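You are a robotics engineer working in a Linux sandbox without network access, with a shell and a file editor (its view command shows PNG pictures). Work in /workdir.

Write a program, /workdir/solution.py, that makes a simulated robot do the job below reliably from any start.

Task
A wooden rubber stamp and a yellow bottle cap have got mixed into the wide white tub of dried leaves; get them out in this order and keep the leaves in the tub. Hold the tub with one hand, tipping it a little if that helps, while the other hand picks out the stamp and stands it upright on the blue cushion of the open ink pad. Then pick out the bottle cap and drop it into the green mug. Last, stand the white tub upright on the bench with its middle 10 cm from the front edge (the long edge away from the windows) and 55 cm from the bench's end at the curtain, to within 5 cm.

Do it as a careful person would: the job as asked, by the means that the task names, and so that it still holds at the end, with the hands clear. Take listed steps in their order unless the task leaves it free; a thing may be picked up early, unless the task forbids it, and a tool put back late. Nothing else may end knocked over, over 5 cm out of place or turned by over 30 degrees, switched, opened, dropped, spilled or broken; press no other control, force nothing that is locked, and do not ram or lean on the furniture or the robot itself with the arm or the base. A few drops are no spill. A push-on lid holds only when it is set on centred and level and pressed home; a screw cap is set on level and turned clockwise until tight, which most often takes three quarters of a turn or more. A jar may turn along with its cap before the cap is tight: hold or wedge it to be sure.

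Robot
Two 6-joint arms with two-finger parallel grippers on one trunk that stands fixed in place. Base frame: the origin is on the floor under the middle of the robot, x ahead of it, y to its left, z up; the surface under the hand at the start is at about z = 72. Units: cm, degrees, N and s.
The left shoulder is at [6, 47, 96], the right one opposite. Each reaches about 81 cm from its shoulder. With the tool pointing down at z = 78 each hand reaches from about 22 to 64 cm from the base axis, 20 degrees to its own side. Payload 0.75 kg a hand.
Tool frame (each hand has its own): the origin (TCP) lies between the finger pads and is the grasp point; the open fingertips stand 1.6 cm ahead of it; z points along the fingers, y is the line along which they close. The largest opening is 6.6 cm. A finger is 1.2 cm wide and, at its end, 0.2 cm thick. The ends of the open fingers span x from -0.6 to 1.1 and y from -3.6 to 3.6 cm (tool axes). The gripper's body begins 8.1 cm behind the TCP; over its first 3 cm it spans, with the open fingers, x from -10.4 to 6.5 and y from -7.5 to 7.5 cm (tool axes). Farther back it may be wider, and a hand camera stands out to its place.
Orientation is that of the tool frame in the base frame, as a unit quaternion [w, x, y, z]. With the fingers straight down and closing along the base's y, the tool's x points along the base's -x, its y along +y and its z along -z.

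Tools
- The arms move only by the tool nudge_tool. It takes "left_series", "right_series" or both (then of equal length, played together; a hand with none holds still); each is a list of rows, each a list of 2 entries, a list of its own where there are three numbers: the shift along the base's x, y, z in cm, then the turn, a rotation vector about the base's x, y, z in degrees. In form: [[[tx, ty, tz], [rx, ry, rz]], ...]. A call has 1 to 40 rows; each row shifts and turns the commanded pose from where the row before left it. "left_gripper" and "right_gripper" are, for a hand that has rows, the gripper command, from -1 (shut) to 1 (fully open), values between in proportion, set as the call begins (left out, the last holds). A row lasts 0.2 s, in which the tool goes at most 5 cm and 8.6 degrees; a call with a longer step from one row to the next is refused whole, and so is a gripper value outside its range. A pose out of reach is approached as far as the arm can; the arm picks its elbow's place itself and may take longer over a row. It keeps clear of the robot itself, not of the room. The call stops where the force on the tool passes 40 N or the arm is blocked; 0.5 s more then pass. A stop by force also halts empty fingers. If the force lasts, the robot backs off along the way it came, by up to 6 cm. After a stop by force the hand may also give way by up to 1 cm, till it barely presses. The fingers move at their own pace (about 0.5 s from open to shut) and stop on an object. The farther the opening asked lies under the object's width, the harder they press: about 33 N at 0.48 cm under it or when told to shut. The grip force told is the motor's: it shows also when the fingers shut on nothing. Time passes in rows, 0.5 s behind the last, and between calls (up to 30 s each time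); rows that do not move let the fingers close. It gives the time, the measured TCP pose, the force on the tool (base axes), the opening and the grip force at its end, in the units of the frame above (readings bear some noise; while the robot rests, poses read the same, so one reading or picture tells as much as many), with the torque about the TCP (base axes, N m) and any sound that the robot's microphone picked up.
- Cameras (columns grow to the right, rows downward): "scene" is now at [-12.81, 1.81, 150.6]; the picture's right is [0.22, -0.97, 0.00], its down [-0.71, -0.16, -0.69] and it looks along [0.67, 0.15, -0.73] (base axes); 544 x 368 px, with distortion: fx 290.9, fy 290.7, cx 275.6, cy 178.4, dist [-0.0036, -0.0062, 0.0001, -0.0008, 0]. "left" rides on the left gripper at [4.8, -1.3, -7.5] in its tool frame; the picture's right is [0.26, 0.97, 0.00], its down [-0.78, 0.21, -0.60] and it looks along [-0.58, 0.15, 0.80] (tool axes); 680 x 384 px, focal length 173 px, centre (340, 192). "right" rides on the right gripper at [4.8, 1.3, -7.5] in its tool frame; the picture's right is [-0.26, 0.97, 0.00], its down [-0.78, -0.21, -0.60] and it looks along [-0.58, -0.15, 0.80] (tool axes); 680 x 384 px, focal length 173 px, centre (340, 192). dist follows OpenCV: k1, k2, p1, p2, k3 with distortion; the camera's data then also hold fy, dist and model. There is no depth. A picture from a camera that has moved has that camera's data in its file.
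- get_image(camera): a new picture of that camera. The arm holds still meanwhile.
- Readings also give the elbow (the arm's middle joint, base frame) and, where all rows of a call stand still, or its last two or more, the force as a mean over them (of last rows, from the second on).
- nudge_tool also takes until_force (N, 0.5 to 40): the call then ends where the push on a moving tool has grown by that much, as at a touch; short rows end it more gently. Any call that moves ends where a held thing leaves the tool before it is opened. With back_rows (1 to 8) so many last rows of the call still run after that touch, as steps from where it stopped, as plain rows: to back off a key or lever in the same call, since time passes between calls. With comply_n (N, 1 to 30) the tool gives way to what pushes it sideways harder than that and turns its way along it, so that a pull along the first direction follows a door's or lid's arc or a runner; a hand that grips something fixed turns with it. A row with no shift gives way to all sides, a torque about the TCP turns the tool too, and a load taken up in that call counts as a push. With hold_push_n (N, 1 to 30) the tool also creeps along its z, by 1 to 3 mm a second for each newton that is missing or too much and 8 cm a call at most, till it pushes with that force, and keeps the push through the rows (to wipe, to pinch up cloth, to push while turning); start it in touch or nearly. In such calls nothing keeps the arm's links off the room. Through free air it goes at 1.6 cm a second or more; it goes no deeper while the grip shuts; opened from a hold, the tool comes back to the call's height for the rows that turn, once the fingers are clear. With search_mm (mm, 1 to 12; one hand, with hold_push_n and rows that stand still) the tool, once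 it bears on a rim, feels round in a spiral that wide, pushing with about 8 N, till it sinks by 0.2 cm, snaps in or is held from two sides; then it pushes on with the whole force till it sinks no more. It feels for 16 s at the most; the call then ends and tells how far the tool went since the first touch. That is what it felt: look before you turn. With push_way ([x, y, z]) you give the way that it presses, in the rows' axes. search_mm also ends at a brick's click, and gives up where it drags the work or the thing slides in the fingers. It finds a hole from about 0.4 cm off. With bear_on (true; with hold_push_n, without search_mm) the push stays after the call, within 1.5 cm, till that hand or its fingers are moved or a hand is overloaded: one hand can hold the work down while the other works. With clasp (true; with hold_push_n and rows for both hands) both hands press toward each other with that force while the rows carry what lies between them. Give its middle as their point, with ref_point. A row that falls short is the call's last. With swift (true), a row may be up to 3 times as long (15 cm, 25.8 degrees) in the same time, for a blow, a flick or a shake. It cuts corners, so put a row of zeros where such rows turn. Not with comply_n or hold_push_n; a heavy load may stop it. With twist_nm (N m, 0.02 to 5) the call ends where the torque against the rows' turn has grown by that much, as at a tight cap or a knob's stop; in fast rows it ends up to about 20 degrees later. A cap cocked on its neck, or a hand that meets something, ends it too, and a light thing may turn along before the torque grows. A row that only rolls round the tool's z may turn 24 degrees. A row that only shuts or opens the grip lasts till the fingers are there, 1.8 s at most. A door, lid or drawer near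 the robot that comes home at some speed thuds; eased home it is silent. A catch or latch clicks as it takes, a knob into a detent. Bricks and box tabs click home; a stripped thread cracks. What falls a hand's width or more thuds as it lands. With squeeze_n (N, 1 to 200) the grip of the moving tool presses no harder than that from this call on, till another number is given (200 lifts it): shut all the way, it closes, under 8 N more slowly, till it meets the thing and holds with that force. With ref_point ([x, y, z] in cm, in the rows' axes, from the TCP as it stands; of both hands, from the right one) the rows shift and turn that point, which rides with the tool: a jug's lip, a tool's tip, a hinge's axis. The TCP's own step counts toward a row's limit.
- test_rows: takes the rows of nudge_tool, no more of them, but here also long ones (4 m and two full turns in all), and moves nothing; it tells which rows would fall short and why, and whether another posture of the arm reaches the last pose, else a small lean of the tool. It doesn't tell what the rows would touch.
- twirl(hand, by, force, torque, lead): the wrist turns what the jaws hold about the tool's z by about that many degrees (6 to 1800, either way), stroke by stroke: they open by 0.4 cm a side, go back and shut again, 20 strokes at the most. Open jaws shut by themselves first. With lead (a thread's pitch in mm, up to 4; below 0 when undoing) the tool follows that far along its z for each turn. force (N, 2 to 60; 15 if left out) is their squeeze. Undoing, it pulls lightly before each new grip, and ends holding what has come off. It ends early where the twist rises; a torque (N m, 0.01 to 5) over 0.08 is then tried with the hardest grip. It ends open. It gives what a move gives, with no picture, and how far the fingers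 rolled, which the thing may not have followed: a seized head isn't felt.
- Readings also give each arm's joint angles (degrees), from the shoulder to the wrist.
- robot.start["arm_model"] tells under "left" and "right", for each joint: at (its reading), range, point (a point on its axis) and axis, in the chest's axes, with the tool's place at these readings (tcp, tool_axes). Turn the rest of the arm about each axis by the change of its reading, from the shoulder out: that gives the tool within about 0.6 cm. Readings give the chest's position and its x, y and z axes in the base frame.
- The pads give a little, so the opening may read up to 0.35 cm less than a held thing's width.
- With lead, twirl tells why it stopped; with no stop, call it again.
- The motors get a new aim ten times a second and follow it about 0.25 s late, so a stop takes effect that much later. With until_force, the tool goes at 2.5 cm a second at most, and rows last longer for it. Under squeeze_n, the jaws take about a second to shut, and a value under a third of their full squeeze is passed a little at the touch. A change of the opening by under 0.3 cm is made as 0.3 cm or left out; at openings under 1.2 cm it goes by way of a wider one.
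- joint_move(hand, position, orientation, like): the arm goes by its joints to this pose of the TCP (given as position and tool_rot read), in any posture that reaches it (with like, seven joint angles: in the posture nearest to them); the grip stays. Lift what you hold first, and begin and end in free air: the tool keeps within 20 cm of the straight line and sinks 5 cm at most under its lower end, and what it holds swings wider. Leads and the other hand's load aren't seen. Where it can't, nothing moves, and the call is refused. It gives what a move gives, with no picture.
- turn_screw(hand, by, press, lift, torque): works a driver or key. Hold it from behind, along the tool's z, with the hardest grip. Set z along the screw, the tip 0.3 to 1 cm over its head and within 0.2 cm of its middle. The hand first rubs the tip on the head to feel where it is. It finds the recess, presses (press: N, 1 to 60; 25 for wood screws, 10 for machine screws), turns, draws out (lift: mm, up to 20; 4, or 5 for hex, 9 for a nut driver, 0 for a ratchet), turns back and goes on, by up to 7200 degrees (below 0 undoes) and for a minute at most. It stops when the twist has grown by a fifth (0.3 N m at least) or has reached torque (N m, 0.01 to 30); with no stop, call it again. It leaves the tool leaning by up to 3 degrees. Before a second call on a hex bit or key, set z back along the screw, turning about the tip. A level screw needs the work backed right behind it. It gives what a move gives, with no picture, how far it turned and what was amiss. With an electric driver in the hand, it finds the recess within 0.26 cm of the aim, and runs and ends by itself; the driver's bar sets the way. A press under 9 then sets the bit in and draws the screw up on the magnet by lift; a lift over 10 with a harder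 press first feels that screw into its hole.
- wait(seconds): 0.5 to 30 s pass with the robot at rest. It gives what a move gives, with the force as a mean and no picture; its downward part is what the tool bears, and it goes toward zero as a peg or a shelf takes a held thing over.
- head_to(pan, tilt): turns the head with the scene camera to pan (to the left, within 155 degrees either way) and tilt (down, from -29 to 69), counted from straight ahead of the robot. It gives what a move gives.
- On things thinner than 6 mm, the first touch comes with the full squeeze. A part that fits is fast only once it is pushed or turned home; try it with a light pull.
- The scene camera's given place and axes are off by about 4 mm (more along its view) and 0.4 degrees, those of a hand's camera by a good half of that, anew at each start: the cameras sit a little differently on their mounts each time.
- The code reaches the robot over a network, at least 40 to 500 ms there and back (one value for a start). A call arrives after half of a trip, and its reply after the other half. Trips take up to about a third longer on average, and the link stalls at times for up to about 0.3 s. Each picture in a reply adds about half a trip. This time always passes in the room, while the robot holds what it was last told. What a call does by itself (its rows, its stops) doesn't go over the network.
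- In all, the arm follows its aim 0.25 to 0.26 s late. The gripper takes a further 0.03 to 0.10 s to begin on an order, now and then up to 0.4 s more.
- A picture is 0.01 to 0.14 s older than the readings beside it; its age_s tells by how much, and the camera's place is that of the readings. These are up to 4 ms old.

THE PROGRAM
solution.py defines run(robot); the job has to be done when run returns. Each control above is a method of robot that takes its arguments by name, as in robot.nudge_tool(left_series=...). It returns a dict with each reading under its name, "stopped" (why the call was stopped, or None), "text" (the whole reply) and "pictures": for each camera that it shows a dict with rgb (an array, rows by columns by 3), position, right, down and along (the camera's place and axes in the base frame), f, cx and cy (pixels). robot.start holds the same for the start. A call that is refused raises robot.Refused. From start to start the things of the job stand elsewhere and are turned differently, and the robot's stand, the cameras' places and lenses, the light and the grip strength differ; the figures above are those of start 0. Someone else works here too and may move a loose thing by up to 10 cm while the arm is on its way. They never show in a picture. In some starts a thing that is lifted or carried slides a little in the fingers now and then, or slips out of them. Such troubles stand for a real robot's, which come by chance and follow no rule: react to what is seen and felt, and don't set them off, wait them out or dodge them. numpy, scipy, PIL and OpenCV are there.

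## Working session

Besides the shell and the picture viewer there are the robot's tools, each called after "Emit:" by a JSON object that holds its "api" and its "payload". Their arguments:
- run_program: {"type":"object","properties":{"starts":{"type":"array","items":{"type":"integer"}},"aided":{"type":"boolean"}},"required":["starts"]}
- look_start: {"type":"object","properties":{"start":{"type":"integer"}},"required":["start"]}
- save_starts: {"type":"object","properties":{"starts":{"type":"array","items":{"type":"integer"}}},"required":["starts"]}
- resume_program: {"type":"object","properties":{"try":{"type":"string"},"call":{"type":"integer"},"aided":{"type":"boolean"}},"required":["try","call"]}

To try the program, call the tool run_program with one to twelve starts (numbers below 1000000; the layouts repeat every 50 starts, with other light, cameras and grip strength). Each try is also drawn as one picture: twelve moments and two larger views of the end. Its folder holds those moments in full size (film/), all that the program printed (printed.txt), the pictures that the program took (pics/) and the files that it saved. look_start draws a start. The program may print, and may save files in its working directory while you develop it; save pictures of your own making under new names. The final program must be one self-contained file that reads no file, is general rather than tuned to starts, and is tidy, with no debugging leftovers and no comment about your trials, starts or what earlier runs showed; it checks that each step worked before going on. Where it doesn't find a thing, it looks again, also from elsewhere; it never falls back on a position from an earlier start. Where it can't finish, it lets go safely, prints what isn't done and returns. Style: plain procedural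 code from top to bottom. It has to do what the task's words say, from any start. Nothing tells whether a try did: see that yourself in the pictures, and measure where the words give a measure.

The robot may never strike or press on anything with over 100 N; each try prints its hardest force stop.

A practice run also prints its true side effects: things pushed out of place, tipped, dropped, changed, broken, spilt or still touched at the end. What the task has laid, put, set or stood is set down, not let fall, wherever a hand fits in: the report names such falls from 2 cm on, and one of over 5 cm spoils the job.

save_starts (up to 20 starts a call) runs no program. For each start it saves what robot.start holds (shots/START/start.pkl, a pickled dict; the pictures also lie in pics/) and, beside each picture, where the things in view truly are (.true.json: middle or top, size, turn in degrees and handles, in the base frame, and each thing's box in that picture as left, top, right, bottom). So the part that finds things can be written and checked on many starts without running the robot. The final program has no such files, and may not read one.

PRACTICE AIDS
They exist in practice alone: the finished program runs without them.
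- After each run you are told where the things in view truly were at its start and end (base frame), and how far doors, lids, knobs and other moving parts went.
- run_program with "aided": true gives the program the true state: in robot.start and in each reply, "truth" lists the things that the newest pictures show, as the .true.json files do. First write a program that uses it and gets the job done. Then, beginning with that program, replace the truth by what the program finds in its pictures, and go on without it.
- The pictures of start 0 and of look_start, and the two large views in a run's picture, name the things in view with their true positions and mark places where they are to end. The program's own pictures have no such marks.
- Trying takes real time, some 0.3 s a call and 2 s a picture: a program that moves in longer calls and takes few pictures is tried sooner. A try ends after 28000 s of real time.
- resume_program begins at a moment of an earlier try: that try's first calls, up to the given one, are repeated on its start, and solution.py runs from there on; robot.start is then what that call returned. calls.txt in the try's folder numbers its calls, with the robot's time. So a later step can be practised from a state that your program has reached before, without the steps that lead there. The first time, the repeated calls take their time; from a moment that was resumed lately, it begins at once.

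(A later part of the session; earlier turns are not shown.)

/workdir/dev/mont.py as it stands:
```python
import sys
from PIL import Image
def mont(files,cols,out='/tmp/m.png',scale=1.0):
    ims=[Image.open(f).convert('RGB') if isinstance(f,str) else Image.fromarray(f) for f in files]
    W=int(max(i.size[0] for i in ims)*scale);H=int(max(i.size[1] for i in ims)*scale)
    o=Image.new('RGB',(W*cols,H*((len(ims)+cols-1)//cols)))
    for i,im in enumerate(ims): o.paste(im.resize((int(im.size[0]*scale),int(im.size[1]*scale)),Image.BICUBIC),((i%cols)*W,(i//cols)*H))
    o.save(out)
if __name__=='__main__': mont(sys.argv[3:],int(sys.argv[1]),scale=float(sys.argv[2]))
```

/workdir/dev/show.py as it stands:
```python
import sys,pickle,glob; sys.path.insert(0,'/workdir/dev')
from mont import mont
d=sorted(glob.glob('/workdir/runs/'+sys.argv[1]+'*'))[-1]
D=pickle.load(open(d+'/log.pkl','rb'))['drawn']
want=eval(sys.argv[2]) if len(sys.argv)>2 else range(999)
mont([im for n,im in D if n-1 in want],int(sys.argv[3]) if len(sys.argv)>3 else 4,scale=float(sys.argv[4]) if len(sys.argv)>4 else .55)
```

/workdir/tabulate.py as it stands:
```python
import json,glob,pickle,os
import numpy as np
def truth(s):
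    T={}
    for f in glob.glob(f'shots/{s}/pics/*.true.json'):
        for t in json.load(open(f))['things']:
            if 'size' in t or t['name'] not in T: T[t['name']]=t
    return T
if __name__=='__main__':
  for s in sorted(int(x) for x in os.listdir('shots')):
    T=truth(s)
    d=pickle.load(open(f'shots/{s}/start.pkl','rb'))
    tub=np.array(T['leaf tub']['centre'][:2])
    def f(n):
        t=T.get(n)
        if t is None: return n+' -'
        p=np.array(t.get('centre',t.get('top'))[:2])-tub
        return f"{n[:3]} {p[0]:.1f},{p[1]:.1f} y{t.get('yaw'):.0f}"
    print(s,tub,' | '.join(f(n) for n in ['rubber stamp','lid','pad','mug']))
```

View /tmp/m.png

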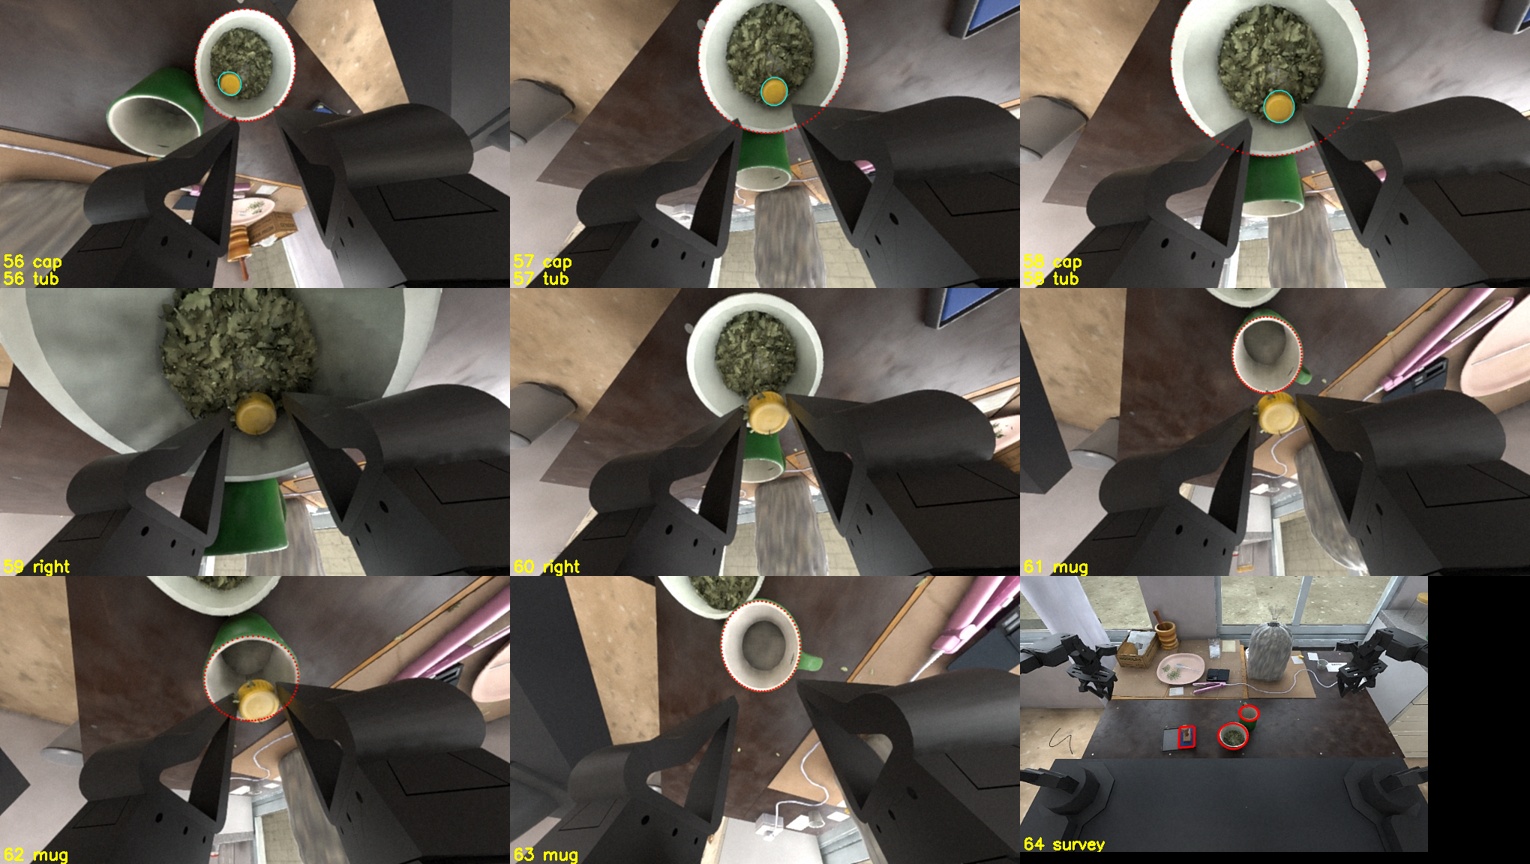

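```bash
cd /workdir && awk '$1>505 && $1<530' runs/037_start33/log.txt | cut -c1-200; ls runs/037_start33 runs/037_start33/film; cat > dev/t27.py <<'E'
import sys,re,pickle,glob
import numpy as np, cv2
ims=[]
for run in sorted(glob.glob('/workdir/runs/03[37]_*')):
    L=open(run+'/log.txt').read().split('\n')
    d=pickle.load(open(run+'/log.pkl','rb'))
    k=[i for i,l in enumerate(L) if 'fingers' in l and '4.65 ->' in l]
    if not k: continue
    pic=int(re.search(r'pic (\d+)',[l for l in L[:k[0]] if ' pic ' in l][-1]).group(1))
    im=[im for n,im in d['drawn'] if n==pic+1][0][20:260,220:460].copy()
    cv2.putText(im,run[-2:],(4,20),0,0.7,(255,255,0),2)
    ims.append(cv2.resize(im,None,fx=1.25,fy=1.25))
while len(ims)%5: ims.append(ims[0]*0)
cv2.imwrite('/tmp/m.png',np.vstack([np.hstack(ims[i:i+5]) for i in range(0,len(ims),5)])[...,::-1])
E
python dev/t27.py
```

```text
506.2    move right 0 left [0.06 -0.02 -0.42] [-0.25 -0.02 -0.07]
507.4    move right 1 left [-0.10 -0.30 -0.54] [-0.33 0.25 -0.05]
508.6    move right 2 left [0.12 0.14 0.06] [0.31 -0.01 -0.02]
508.6    gap 32.5 off [-0.09 0.17 -0.04]
510.8    fingers right 0 -> 3.15 11.8 None
514.1    move right 0 left [0.15 0.25 -0.13] [-0.16 -0.00 0.17]
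517.0    see right mug pic 61 [-0.34 0.10 -0.01] share 0.91
517.0       learn right err [0.34 -0.10 0.01 1.27 -0.71] offs [1.46 -0.43 0.96 -5.62 -0.05 -1.81]
519.9    move right 0 left [0.04 -0.16 0.29] [-0.01 -0.33 -0.13]
521.1    move right 1 left [0.13 0.04 -0.06] [0.05 -0.10 -0.13]
521.1    see right mug pic 62 [-0.06 -0.01 0.06] share 0.65
521.1       learn right err [0.06 0.01 -0.06 1.75 -0.58] offs [1.44 -0.39 0.96 -5.56 -0.04 -1.82]
523.1    fingers right 4.65 -> 4.65 0.10 None
525.2    move right 0 left [0.25 0.32 0.45] [0.22 -0.01 -0.46]
527.4    see right mug pic 63 [0.04 -0.05 0.07] share 0.97
527.4       learn right err [-0.04 0.05 -0.07 2.59 2.58] offs [1.46 -0.32 0.96 -5.57 0.24 -1.55]
527.4 RESULT cap in mug 0.00
runs/037_start33:
calls.txt
film
film.png
log.pkl
log.txt
pics
printed.txt
solution.py

runs/037_start33/film:
00_0s.png
01_26s.png
02_60s.png
03_81s.png
04_116s.png
05_152s.png
06_229s.png
07_277s.png
08_354s.png
09_421s.png
10_514s.png
11_550s.png
```

View /tmp/m.png

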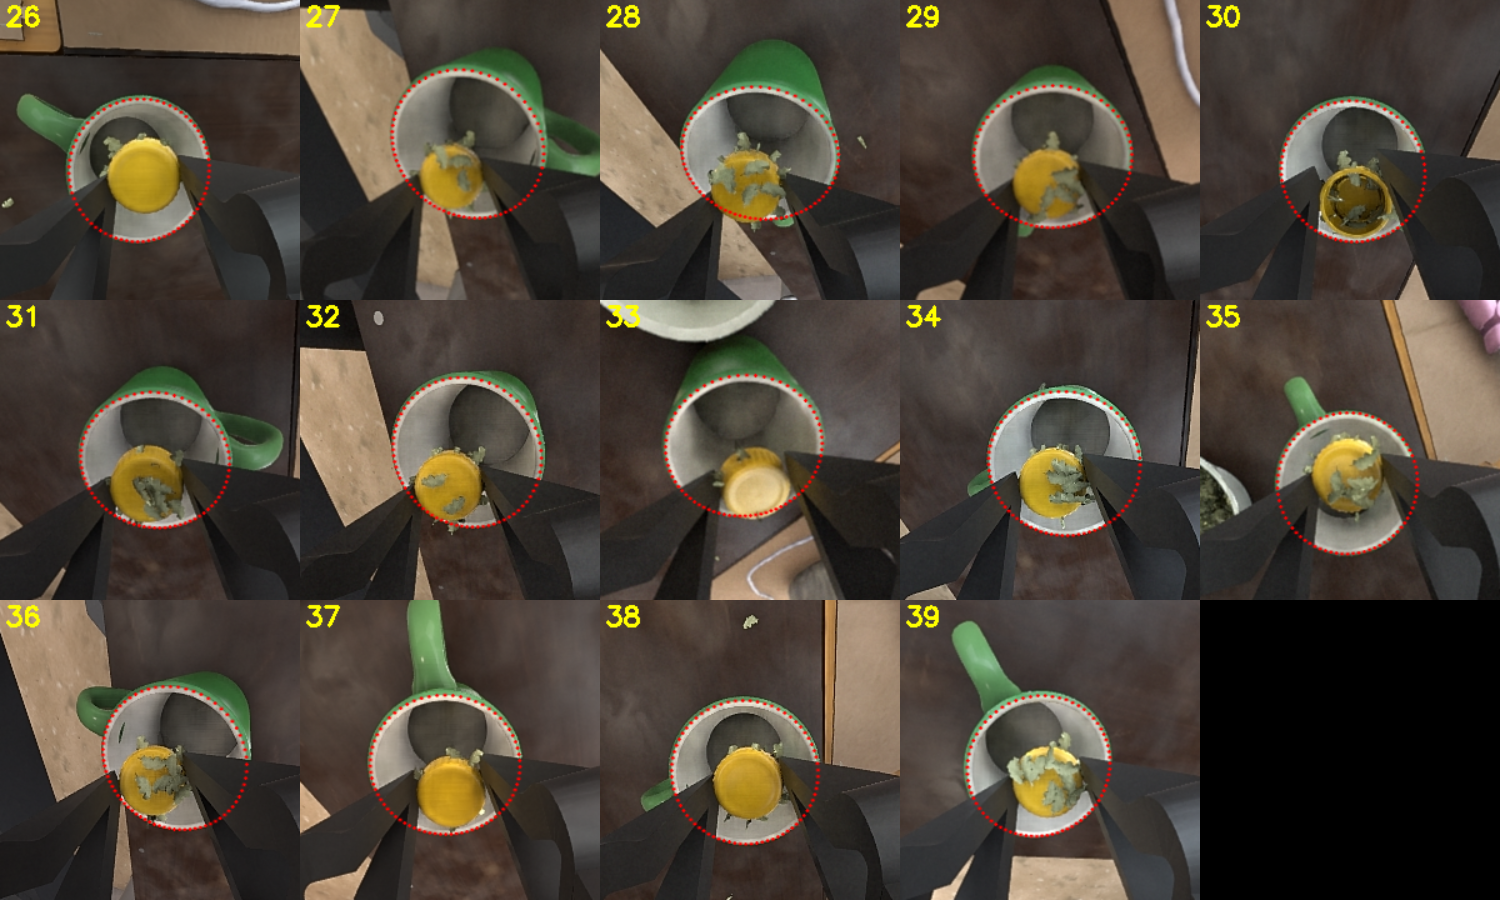

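```bash
cd /workdir && cat > solution.py <<'E'
import numpy as np
def show(r, tag):
    t = r.get('truth')
    print(tag, r.get('time_s'), r.get('right_position'), r.get('right_tool_rot'), r.get('right_width'), [l for l in r.get('text','').split('\n') if 'sound' in l or 'heard' in l or 'thud' in l or 'click' in l])
    if t:
        items = t if isinstance(t, list) else [t]
        s = str(t)
        import re
        for m in re.finditer(r"'name': '(lid|mug)'.{0,160}", s): print('    ', m.group(0))
        if 'name' not in s: print(s[:1500])
def run(robot):
    show(robot.start, 'start')
    r = robot.nudge_tool(right_series=[[[0,0,0],[0,0,0]]]*2, right_gripper=2*4.65/6.6-1, squeeze_n=200)
    show(r, 'open'); print(r['text'][:900])
    for k in range(3):
        show(robot.get_image(camera='right'), 'img')
        show(robot.get_image(camera='scene'), 'scene')
E
```

```text
(no output)
```

Emit:
{"api": "resume_program", "payload": {"try": "037_start33", "call": 253, "aided": true}}

```text
start 33: the program ran to its end; ended at 526 s after 7 calls; force stops 0; side effects: water/cap does not stay where it was left; picture: runs/038_start33/film.png
truly, at the start (base frame, cm): leaf tub middle [44.6, 6.1, 74.8], turned -90.0 degrees; rubber stamp middle [45.6, 6.3, 76.3], turned -89.0 degrees; pad top [32.6, 17.6, 73.4], turned 6.0 degrees; lid middle [42.3, 6.0, 73.0], turned -90.0 degrees; mug middle [41.1, -8.3, 76.7], turned 11.0 degrees; packing bench top [58.5, -6.0, 72.0], turned -90.0 degrees; ink pad middle [32.2, 21.2, 72.8], turned 6.0 degrees; leaf sack middle [72.7, -20.7, 90.8], turned -90.0 degrees
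truly, at the end (base frame, cm): leaf tub middle [31.2, -2.2, 74.8], turned -49.0 degrees; rubber stamp middle [32.5, 17.5, 77.3], turned -174.0 degrees; pad top [32.6, 17.6, 73.4], turned 6.0 degrees; lid middle [54.8, -16.0, 72.9], turned 145.0 degrees; mug middle [41.1, -8.3, 76.7], turned 11.0 degrees; crimping iron jaw middle [60.1, 10.7, 73.5], turned to 16.0 degrees (shut 16.0, open 0.0); ink pad middle [32.2, 21.2, 72.8], turned 6.0 degrees; mini crimping iron middle [63.2, 8.8, 73.5], turned 93.0 degrees; scale lid middle [70.8, 2.3, 73.9], turned to 180.0 degrees (shut 0.0, open 180.0); leaf sack middle [72.7, -20.7, 90.8], turned -90.0 degrees; pocket scale middle [71.4, 8.3, 73.2], turned -96.0 degrees; crimping iron cord middle [65.3, -34.0, 72.9]; unsealed tea bag middle [59.9, 26.3, 72.5], its own corners [[62.1, 30.3, 72.6], [56.7, 29.6, 72.6], [57.7, 22.7, 72.5], [63.1, 23.4, 72.5]], 100% lying open
truly, parts that move: crimping iron jaw turns from 16 (shut) to 0 (open) degrees: 16 at the start, 16 to 16 on the way, 16 at the end; scale lid turns from 0 (shut) to 180 (open) degrees: 180 at the start, 180 to 180 on the way, 180 at the end; crimping iron switch slides from 0 (shut) to 7 (open) mm: 7 at the start, 7 to 7 on the way, 7 at the end
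': 'lid', 'centre': [39.6, -8.6, 83.2], 'size': [3.2, 3.2, 1.3], 'yaw': 149.0, 'tilt': 7, 'foot_top_z': [82.3, 84.1]}, {'name': 'mug', 'centre': [41.1, -8.3, 76.7], 'si
open 523.0 [38.76, -8.32, 84.39] [0.068, 0.339, 0.938, 0.01] 4.65 []
     'name': 'lid', 'centre': [58.1, -17.0, 73.4], 'size': [3.2, 3.2, 1.3], 'yaw': 125.0, 'tilt': 17, 'foot_top_z': [72.2, 74.6]}, {'name': 'mug', 'centre': [41.1, -8.3, 76.7], '
time_s: 523.0
left_position: [32.78, 40.9, 99.9]
left_tool_rot: [-0.006, 0.184, 0.982, 0.028]
left_force: [3.2, -1.1, -1.4]
left_mean force: [3.28, -1.09, -0.48]
left_moment: [0.02, 0.03, 0.02]
left_width: 2.8
left_grip_force: 0.0
left_joint angles: [15.1, -14.0, 0.0, 116.9, -3.2, 78.1, -5.5]
left_elbow: [4.61, 47.4, 126.6]
right_position: [38.76, -8.32, 84.39]
right_tool_rot: [0.068, 0.339, 0.938, 0.01]
right_force: [-1.9, -4.6, 3.1]
right_mean force: [-6.36, -8.7, 2.78]
right_moment: [-0.39, 0.12, 0.0]
right_width: 4.65
right_grip_force: 0.0
right_joint angles: [52.5, 35.5, 0.0, 79.8, -7.9, 61.4, 95.8]
right_elbow: [19.6, -29.4, 117.01]
right joints allow a turn about the tool's z of: [80.0, -270.0]
chest position: [-0.0, -0.01, 95.98]
chest axes: [[1.0, 0.0, 0.0], [0.0, 1.0, 0.0], [0.0, 0.0, 1.0]]
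head pan, tilt: [-0.1, 51.9]
img None None None None []
     'name': 'lid', 'centre': [55.8, -16.7, 73.0], 'size': [3.2, 3.2, 1.3], 'yaw': 131.0, 'tilt': 0, 'foot_top_z': [72.3, 73.7]}, {'name': 'mug', 'centre': [41.1, -8.3, 76.7], 's
scene None None None None []
     'name': 'lid', 'centre': [55.5, -16.5, 73.0], 'size': [3.2, 3.2, 1.3], 'yaw': 141.0, 'tilt': 2, 'foot_top_z': [72.3, 73.7]}, {'name': 'mug', 'centre': [41.1, -8.3, 76.7], 's
img None None None None []
     'name': 'lid', 'centre': [55.4, -16.3, 73.0], 'size': [3.2, 3.2, 1.3], 'yaw': 141.0, 'tilt': 5, 'foot_top_z': [72.2, 73.8]}, {'name': 'mug', 'centre': [41.1, -8.3, 76.7], 's
scene None None None None []
     'name': 'lid', 'centre': [55.2, -16.2, 73.0], 'size': [3.2, 3.2, 1.3], 'yaw': 142.0, 'tilt': 10, 'foot_top_z': [71.9, 74.0]}, {'name': 'mug', 'centre': [41.1, -8.3, 76.7], '
img None None None None []
     'name': 'lid', 'centre': [54.9, -16.0, 72.9], 'size': [3.2, 3.2, 1.3], 'yaw': 144.0, 'tilt': 10, 'foot_top_z': [71.9, 74.0]}, {'name': 'mug', 'centre': [41.1, -8.3, 76.7], '
scene None None None None []
     'name': 'lid', 'centre': [54.8, -16.0, 72.9], 'size': [3.2, 3.2, 1.3], 'yaw': 144.0, 'tilt': 10, 'foot_top_z': [71.9, 73.9]}, {'name': 'mug', 'centre': [41.1, -8.3, 76.7], '
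```

```bash
cd /workdir && cat > solution.py <<'E'
import re
def show(r, tag):
    s = str(r.get('truth'))
    print(tag, r.get('right_width'), r.get('right_grip_force'), [m.group(0) for m in re.finditer(r"'name': 'lid'.{0,34}", s)])
def run(robot):
    show(robot.start, 'start')
    r = robot.nudge_tool(right_series=[[[0,0,0],[0,0,0]]]*2, right_gripper=2*4.65/6.6-1)
    show(r, 'open')
    show(robot.get_image(camera='right'), 'img')
    show(robot.get_image(camera='scene'), 'scene')
E
```

```text
(no output)
```

Emit:
{"api": "resume_program", "payload": {"try": "037_start33", "call": 253, "aided": true}}

```text
start 33: the program ran to its end; ended at 524 s after 3 calls; force stops 0; side effects: water/cap does not stay where it was left; picture: runs/039_start33/film.png
truly, at the start (base frame, cm): leaf tub middle [44.6, 6.1, 74.8], turned -90.0 degrees; rubber stamp middle [45.6, 6.3, 76.3], turned -89.0 degrees; pad top [32.6, 17.6, 73.4], turned 6.0 degrees; lid middle [42.3, 6.0, 73.0], turned -90.0 degrees; mug middle [41.1, -8.3, 76.7], turned 11.0 degrees; packing bench top [58.5, -6.0, 72.0], turned -90.0 degrees; ink pad middle [32.2, 21.2, 72.8], turned 6.0 degrees; leaf sack middle [72.7, -20.7, 90.8], turned -90.0 degrees
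truly, at the end (base frame, cm): leaf tub middle [31.2, -2.2, 74.8], turned -49.0 degrees; rubber stamp middle [32.5, 17.5, 77.3], turned -174.0 degrees; pad top [32.6, 17.6, 73.4], turned 6.0 degrees; lid middle [55.4, -16.4, 73.0], turned 141.0 degrees; mug middle [41.1, -8.3, 76.7], turned 11.0 degrees; crimping iron jaw middle [60.1, 10.7, 73.5], turned to 16.0 degrees (shut 16.0, open 0.0); ink pad middle [32.2, 21.2, 72.8], turned 6.0 degrees; mini crimping iron middle [63.2, 8.8, 73.5], turned 93.0 degrees; scale lid middle [70.8, 2.3, 73.9], turned to 180.0 degrees (shut 0.0, open 180.0); leaf sack middle [72.7, -20.7, 90.8], turned -90.0 degrees; pocket scale middle [71.4, 8.3, 73.2], turned -96.0 degrees; crimping iron cord middle [65.3, -34.0, 72.9]; unsealed tea bag middle [59.9, 26.3, 72.5], its own corners [[62.1, 30.3, 72.6], [56.7, 29.6, 72.6], [57.7, 22.7, 72.5], [63.1, 23.4, 72.5]], 100% lying open
truly, parts that move: crimping iron jaw turns from 16 (shut) to 0 (open) degrees: 16 at the start, 16 to 16 on the way, 16 at the end; crimping iron switch slides from 0 (shut) to 7 (open) mm: 7 at the start, 7 to 7 on the way, 7 at the end; scale lid turns from 0 (shut) to 180 (open) degrees: 180 at the start, 180 to 180 on the way, 180 at the end
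start 3.15 12.5 ["'name': 'lid', 'centre': [39.6, -8.6, 83.2], 's"]
open 4.65 0.1 ["'name': 'lid', 'centre': [58.1, -17.0, 73.4], '"]
img None None ["'name': 'lid', 'centre': [55.8, -16.7, 73.0], '"]
scene None None ["'name': 'lid', 'centre': [55.5, -16.5, 73.0], '"]
```

```bash
cd /workdir && cat > solution.py <<'E'
import re
def show(r, tag):
    s = str(r.get('truth'))
    print(tag, r.get('right_position'), r.get('right_width'), r.get('right_grip_force'), [m.group(0) for m in re.finditer(r"'name': 'lid'.{0,34}", s)])
def run(robot):
    r = robot.nudge_tool(right_series=[[[0,-1.5,0],[0,0,0]]]*10 + [[[0,0,-1.0],[0,0,0]]]*7)
    show(r, 'moved'); show(robot.get_image(camera='right'), 'img')
    r = robot.nudge_tool(right_series=[[[0,0,0],[0,0,0]]]*2, right_gripper=2*4.65/6.6-1)
    show(r, 'open')
    show(robot.get_image(camera='right'), 'img')
E
```

```text
(no output)
```

Emit:
{"api": "resume_program", "payload": {"try": "037_start33", "call": 253, "aided": true}}

```text
start 33: the program ran to its end; ended at 528 s after 4 calls; force stops 0; side effects: none; picture: runs/040_start33/film.png
truly, at the start (base frame, cm): leaf tub middle [44.6, 6.1, 74.8], turned -90.0 degrees; rubber stamp middle [45.6, 6.3, 76.3], turned -89.0 degrees; pad top [32.6, 17.6, 73.4], turned 6.0 degrees; lid middle [42.3, 6.0, 73.0], turned -90.0 degrees; mug middle [41.1, -8.3, 76.7], turned 11.0 degrees; packing bench top [58.5, -6.0, 72.0], turned -90.0 degrees; ink pad middle [32.2, 21.2, 72.8], turned 6.0 degrees; leaf sack middle [72.7, -20.7, 90.8], turned -90.0 degrees
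truly, at the end (base frame, cm): leaf tub middle [31.2, -2.2, 74.8], turned -49.0 degrees; rubber stamp middle [32.5, 17.5, 77.3], turned -174.0 degrees; pad top [32.6, 17.6, 73.4], turned 6.0 degrees; lid middle [53.9, -24.3, 73.1], turned 147.0 degrees; mug middle [41.0, -8.3, 76.7], turned 12.0 degrees; packing bench top [58.5, -6.0, 72.0], turned -90.0 degrees; crimping iron cord middle [65.3, -34.0, 72.9]; ink pad middle [32.2, 21.2, 72.8], turned 6.0 degrees; leaf sack middle [72.7, -20.7, 90.8], turned -90.0 degrees; crimping iron jaw middle [60.1, 10.7, 73.5], turned to 16.0 degrees (shut 16.0, open 0.0); mini crimping iron middle [63.2, 8.8, 73.5], turned 93.0 degrees; scale lid middle [70.8, 2.3, 73.9], turned to 180.0 degrees (shut 0.0, open 180.0); unsealed tea bag middle [59.9, 26.3, 72.5], its own corners [[62.1, 30.3, 72.6], [56.7, 29.6, 72.6], [57.7, 22.7, 72.5], [63.1, 23.4, 72.5]], 100% lying open
truly, parts that move: crimping iron jaw turns from 16 (shut) to 0 (open) degrees: 16 at the start, 16 to 16 on the way, 16 at the end; crimping iron switch slides from 0 (shut) to 7 (open) mm: 7 at the start, 7 to 7 on the way, 7 at the end; scale lid turns from 0 (shut) to 180 (open) degrees: 180 at the start, 180 to 180 on the way, 180 at the end
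moved [39.01, -22.81, 77.94] 3.15 12.2 ["'name': 'lid', 'centre': [39.7, -22.8, 76.7], '"]
img None None None ["'name': 'lid', 'centre': [39.7, -22.8, 76.6], '"]
open [38.98, -22.93, 77.72] 4.65 0.0 ["'name': 'lid', 'centre': [53.9, -24.6, 73.1], '"]
img None None None ["'name': 'lid', 'centre': [53.9, -24.3, 73.1], '"]
```

```bash
cd /workdir && cat > solution.py <<'E'
import re
def show(r, tag):
    s = str(r.get('truth'))
    print(tag, r.get('right_position'), r.get('right_width'), r.get('right_grip_force'), [m.group(0) for m in re.finditer(r"'name': 'lid'.{0,34}", s)])
def run(robot):
    r = robot.nudge_tool(right_series=[[[0,-1.5,0],[0,0,0]]]*10 + [[[0,0,-1.0],[0,0,0]]]*7)
    show(r, 'moved'); show(robot.get_image(camera='right'), 'img')
    for n in (6, 2):
        r = robot.nudge_tool(right_series=[[[0,0,0],[0,0,0]]]*2, right_gripper=-1, squeeze_n=n)
        show(r, 'soft %d' % n); show(robot.get_image(camera='right'), 'img')
    r = robot.nudge_tool(right_series=[[[0,0,0],[0,0,0]]]*2, right_gripper=2*3.8/6.6-1, squeeze_n=2)
    show(r, 'open')
    show(robot.get_image(camera='right'), 'img')
E
```

```text
(no output)
```

Emit:
{"api": "resume_program", "payload": {"try": "037_start33", "call": 253, "aided": true}}

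```text
start 33: the program ran to its end; ended at 532 s after 8 calls; force stops 0; side effects: none; picture: runs/041_start33/film.png
truly, at the start (base frame, cm): leaf tub middle [44.6, 6.1, 74.8], turned -90.0 degrees; rubber stamp middle [45.6, 6.3, 76.3], turned -89.0 degrees; pad top [32.6, 17.6, 73.4], turned 6.0 degrees; lid middle [42.3, 6.0, 73.0], turned -90.0 degrees; mug middle [41.1, -8.3, 76.7], turned 11.0 degrees; packing bench top [58.5, -6.0, 72.0], turned -90.0 degrees; ink pad middle [32.2, 21.2, 72.8], turned 6.0 degrees; leaf sack middle [72.7, -20.7, 90.8], turned -90.0 degrees
truly, at the end (base frame, cm): leaf tub middle [31.2, -2.2, 74.8], turned -49.0 degrees; rubber stamp middle [32.5, 17.5, 77.3], turned -174.0 degrees; pad top [32.6, 17.6, 73.4], turned 6.0 degrees; lid middle [54.5, -22.2, 73.2], turned 140.0 degrees; mug middle [41.0, -8.3, 76.7], turned 12.0 degrees; packing bench top [58.5, -6.0, 72.0], turned -90.0 degrees; crimping iron cord middle [65.3, -34.0, 72.9]; ink pad middle [32.2, 21.2, 72.8], turned 6.0 degrees; leaf sack middle [72.7, -20.7, 90.8], turned -90.0 degrees; crimping iron jaw middle [60.1, 10.7, 73.5], turned to 16.0 degrees (shut 16.0, open 0.0); mini crimping iron middle [63.2, 8.8, 73.5], turned 93.0 degrees; scale lid middle [70.8, 2.3, 73.9], turned to 180.0 degrees (shut 0.0, open 180.0); unsealed tea bag middle [59.9, 26.3, 72.5], its own corners [[62.1, 30.3, 72.6], [56.7, 29.6, 72.6], [57.7, 22.7, 72.5], [63.1, 23.4, 72.5]], 100% lying open
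truly, parts that move: crimping iron jaw turns from 16 (shut) to 0 (open) degrees: 16 at the start, 16 to 16 on the way, 16 at the end; crimping iron switch slides from 0 (shut) to 7 (open) mm: 7 at the start, 7 to 7 on the way, 7 at the end; scale lid turns from 0 (shut) to 180 (open) degrees: 180 at the start, 180 to 180 on the way, 180 at the end
moved [38.98, -22.84, 77.96] 3.12 15.9 ["'name': 'lid', 'centre': [39.7, -22.8, 76.7], '"]
img None None None ["'name': 'lid', 'centre': [39.7, -22.8, 76.7], '"]
soft 6 [38.92, -22.93, 77.74] 3.15 7.9 ["'name': 'lid', 'centre': [39.6, -22.9, 76.4], '"]
img None None None ["'name': 'lid', 'centre': [39.6, -22.9, 76.4], '"]
soft 2 [38.97, -22.95, 77.73] 3.17 3.8 ["'name': 'lid', 'centre': [39.7, -23.0, 76.4], '"]
img None None None ["'name': 'lid', 'centre': [39.7, -23.0, 76.4], '"]
open [38.98, -22.99, 77.71] 3.77 0.1 ["'name': 'lid', 'centre': [51.4, -23.7, 73.7], '"]
img None None None ["'name': 'lid', 'centre': [54.4, -22.2, 73.2], '"]
```

```bash
cd /workdir && cat > solution.py <<'E'
import re
def show(r, tag):
    s = str(r.get('truth'))
    print(tag, r.get('right_position'), r.get('right_width'), r.get('right_force'), [m.group(0) for m in re.finditer(r"'name': '(lid|mug)'.{0,34}", s)])
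def run(robot):
    r = robot.nudge_tool(right_series=[[[0,0,-0.8],[0,0,0]]]*5)
    show(r, 'moved'); show(robot.get_image(camera='right'), 'img')
    r = robot.nudge_tool(right_series=[[[0,0,0],[0,0,0]]]*2, right_gripper=2*3.9/6.6-1)
    show(r, 'open')
    show(robot.get_image(camera='right'), 'img')
    r = robot.nudge_tool(right_series=[[[0,0,1.5],[0,0,0]]]*6)
    show(robot.get_image(camera='right'), 'img')
E
```

```text
(no output)
```

Emit:
{"api": "resume_program", "payload": {"try": "037_start33", "call": 253, "aided": true}}

```text
start 33: the program ran to its end; ended at 533 s after 6 calls; force stops 0; side effects: none; picture: runs/042_start33/film.png
truly, at the start (base frame, cm): leaf tub middle [44.6, 6.1, 74.8], turned -90.0 degrees; rubber stamp middle [45.6, 6.3, 76.3], turned -89.0 degrees; pad top [32.6, 17.6, 73.4], turned 6.0 degrees; lid middle [42.3, 6.0, 73.0], turned -90.0 degrees; mug middle [41.1, -8.3, 76.7], turned 11.0 degrees; packing bench top [58.5, -6.0, 72.0], turned -90.0 degrees; ink pad middle [32.2, 21.2, 72.8], turned 6.0 degrees; leaf sack middle [72.7, -20.7, 90.8], turned -90.0 degrees
truly, at the end (base frame, cm): leaf tub middle [31.2, -2.2, 74.8], turned -49.0 degrees; rubber stamp middle [32.5, 17.5, 77.3], turned -174.0 degrees; pad top [32.6, 17.6, 73.4], turned 6.0 degrees; lid middle [40.6, -9.5, 73.6], turned 140.0 degrees; mug middle [40.9, -8.3, 76.7], turned 7.0 degrees; crimping iron jaw middle [60.1, 10.7, 73.5], turned to 16.0 degrees (shut 16.0, open 0.0); crimping iron switch middle [63.9, 6.9, 74.7], slid to 0.7 (shut 0.0, open 0.7); ink pad middle [32.2, 21.2, 72.8], turned 6.0 degrees; mini crimping iron middle [63.2, 8.8, 73.5], turned 93.0 degrees; leaf sack middle [72.7, -20.7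, 90.8], turned -90.0 degrees; scale lid middle [70.8, 2.3, 73.9], turned to 180.0 degrees (shut 0.0, open 180.0); pocket scale middle [71.4, 8.3, 73.2], turned -96.0 degrees; crimping iron cord middle [65.3, -34.0, 72.9]; unsealed tea bag middle [59.9, 26.3, 72.5], its own corners [[62.1, 30.3, 72.6], [56.7, 29.6, 72.6], [57.7, 22.7, 72.5], [63.1, 23.4, 72.5]], 100% lying open
truly, parts that move: crimping iron jaw turns from 16 (shut) to 0 (open) degrees: 16 at the start, 16 to 16 on the way, 16 at the end; crimping iron switch slides from 0 (shut) to 7 (open) mm: 7 at the start, 7 to 7 on the way, 7 at the end; scale lid turns from 0 (shut) to 180 (open) degrees: 180 at the start, 180 to 180 on the way, 180 at the end
moved [38.98, -8.01, 80.9] 3.15 [1.0, 0.8, 7.6] ["'name': 'lid', 'centre': [39.8, -8.1, 79.7], 's", "'name': 'mug', 'centre': [41.1, -8.2, 76.8], 's"]
img None None None ["'name': 'lid', 'centre': [39.8, -8.1, 79.6], 's", "'name': 'mug', 'centre': [41.1, -8.1, 76.8], 's"]
open [38.91, -8.09, 80.83] 3.5 [-3.7, -6.6, 6.8] ["'name': 'lid', 'centre': [41.0, -9.1, 73.5], 's", "'name': 'mug', 'centre': [41.1, -8.1, 76.8], 's"]
img None None None ["'name': 'lid', 'centre': [40.7, -8.9, 73.4], 's", "'name': 'mug', 'centre': [41.1, -8.1, 76.8], 's"]
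img None None None ["'name': 'lid', 'centre': [40.6, -9.5, 73.6], 's", "'name': 'mug', 'centre': [40.9, -8.3, 76.7], 's"]
```

```bash
cd /workdir && python dev/show.py 037_start33 "[23,26,29,30,31,33,39,40,42,46,47,49]" 3 0.75
```

```text
(no output)
```

View /tmp/m.png

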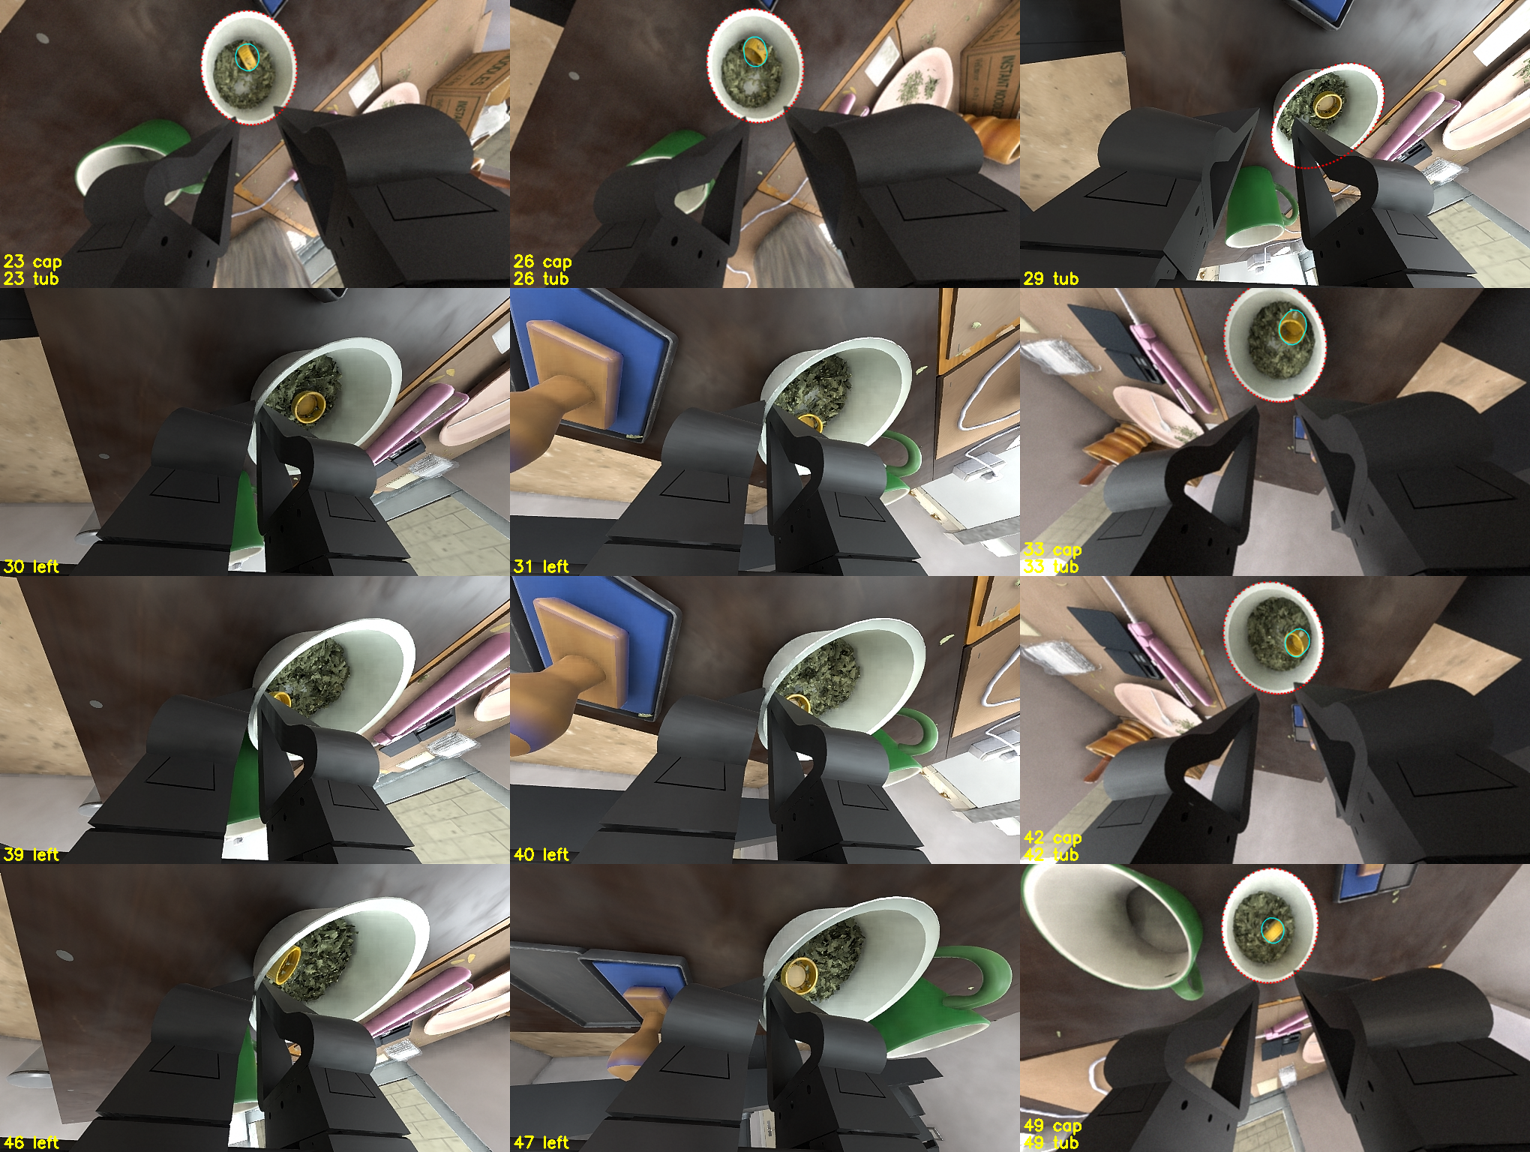

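```bash
cd /workdir && cat dev/fake.py dev/t24.py; ls shots | wc -l; grep -h "plan moved cap" runs/03[37]_*/log.txt | awk '{print $5}' | sort -n | tr '\n' ' '
```

```text
import sys,pickle,time; sys.path.insert(0,'/workdir/dev'); sys.path.insert(0,'/workdir')
from sol_dev import *
from tabulate import truth
np.set_printoptions(precision=1,suppress=True,linewidth=170)
def setpose(job,h,P):
    q=Rotation.from_matrix(P[:3,:3]).as_quat()
    job.state[h+'_position']=place_of(P); job.state[h+'_tool_rot']=[q[3],*q[:3]]; job.state[h+'_width']=6.6
def fake(s):
    T=truth(s); job=SimpleNamespace(state={},load={h:NOTHING for h in HANDS},offset={h:np.zeros(6) for h in HANDS})
    for h in HANDS: setpose(job,h,shift(33,40*SIDE[h],100)@pointing(0,0))
    c=T['leaf tub']['centre']; job.tub=shift(c[0],c[1],77.6); job.stamp=job.tub@shift(1,.2,1)@turn('z',-89); job.cap=job.tub@shift(-2.3,-.1,-3.9)
    job.pad=at(T['pad']['top'])@turn('z',T['pad']['yaw'])
    m=T['mug']; job.mug=shift(*m['centre'][:2],81.5)@turn('z',m['yaw'])@shift(-1.9,0,0)
    b=T['packing bench']['top']; job.front=b[0]-35.5; job.goal=np.array([job.front+10,b[1]+11])
    job.state['time_s']=0
    st=pickle.load(open('/workdir/shots/%d/start.pkl'%s,'rb')); j0=SimpleNamespace(state=st)
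    job.eye={h:view_of(st['pictures'][h],inverse(read_pose(j0,h))) for h in HANDS}
    return job
import sys; sys.path.insert(0,'/workdir/dev')
from fake import *
for s in (0,10,12,14,17,30):
    job=fake(s); job.state['left_width']=job.state['right_width']=2.8
    p=plan_stamp(job,'left',True,True); sh=p.tub@inverse(job.tub); job.tub=p.tub; job.stamp=sh@job.stamp
    job.stamp=job.pad@stamp_on_pad(0,0)
    print(s,'%.1f'%p.price)
    for r,a in ((2.3,180),(1.5,90),(0.4,40),(3.4,0)):
        c=place_of(job.tub)[:2]+r*np.array([np.cos(np.radians(a)),np.sin(np.radians(a))])
        job.cap=at(place_of(lying_cap(job,*c))); t=time.time()
        q=plan_cap(job,'right',True,True); t=time.time()-t
        T=q.tub@inverse(job.tub); tk=at(place_of(T@job.cap))@turn('z',q.yaw)@q.grasp; H=q.tub@rim_grip(*q.grip)
        old=job.tub,dict(job.state); job.tub=q.tub; setpose(job,'left',H); setpose(job,'right',tk); job.state['left_width']=.5; job.state['right_width']=3.0
        job.load['right']=np.vstack([circle(CAP_RADIUS + 0.3, z, 8) for z in (0.8, 2)])
        E=plan_lift(job,'right'); W=blend(tk,E,np.array([0,.2,.4,.7,1])); job.load['right']=NOTHING
        job.tub,job.state=old
        print('    r',r,'price %.1f'%q.price,q.best[:7],'f %.2f g %.2f'%(to_tub_wall(apply(tk,finger_points(CAP_OPENING,spacing=.25)),q.tub).min(),between_hands('right',tk,CAP_OPENING,H,.6)),'%.1fs'%t,'lift',between_hands('right',W,3.0,H,.5),to_tub_wall(apply(W,finger_points(3.0,spacing=.25)),q.tub).min(-1))
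40
0.39 0.47 0.61 0.66 0.68 0.75 0.91 0.93 1.02 1.15 1.23 1.34 1.36 1.39 1.57 2.11 2.11 2.67 3.52 5.19 5.87 6.07 6.08 6.43 
```

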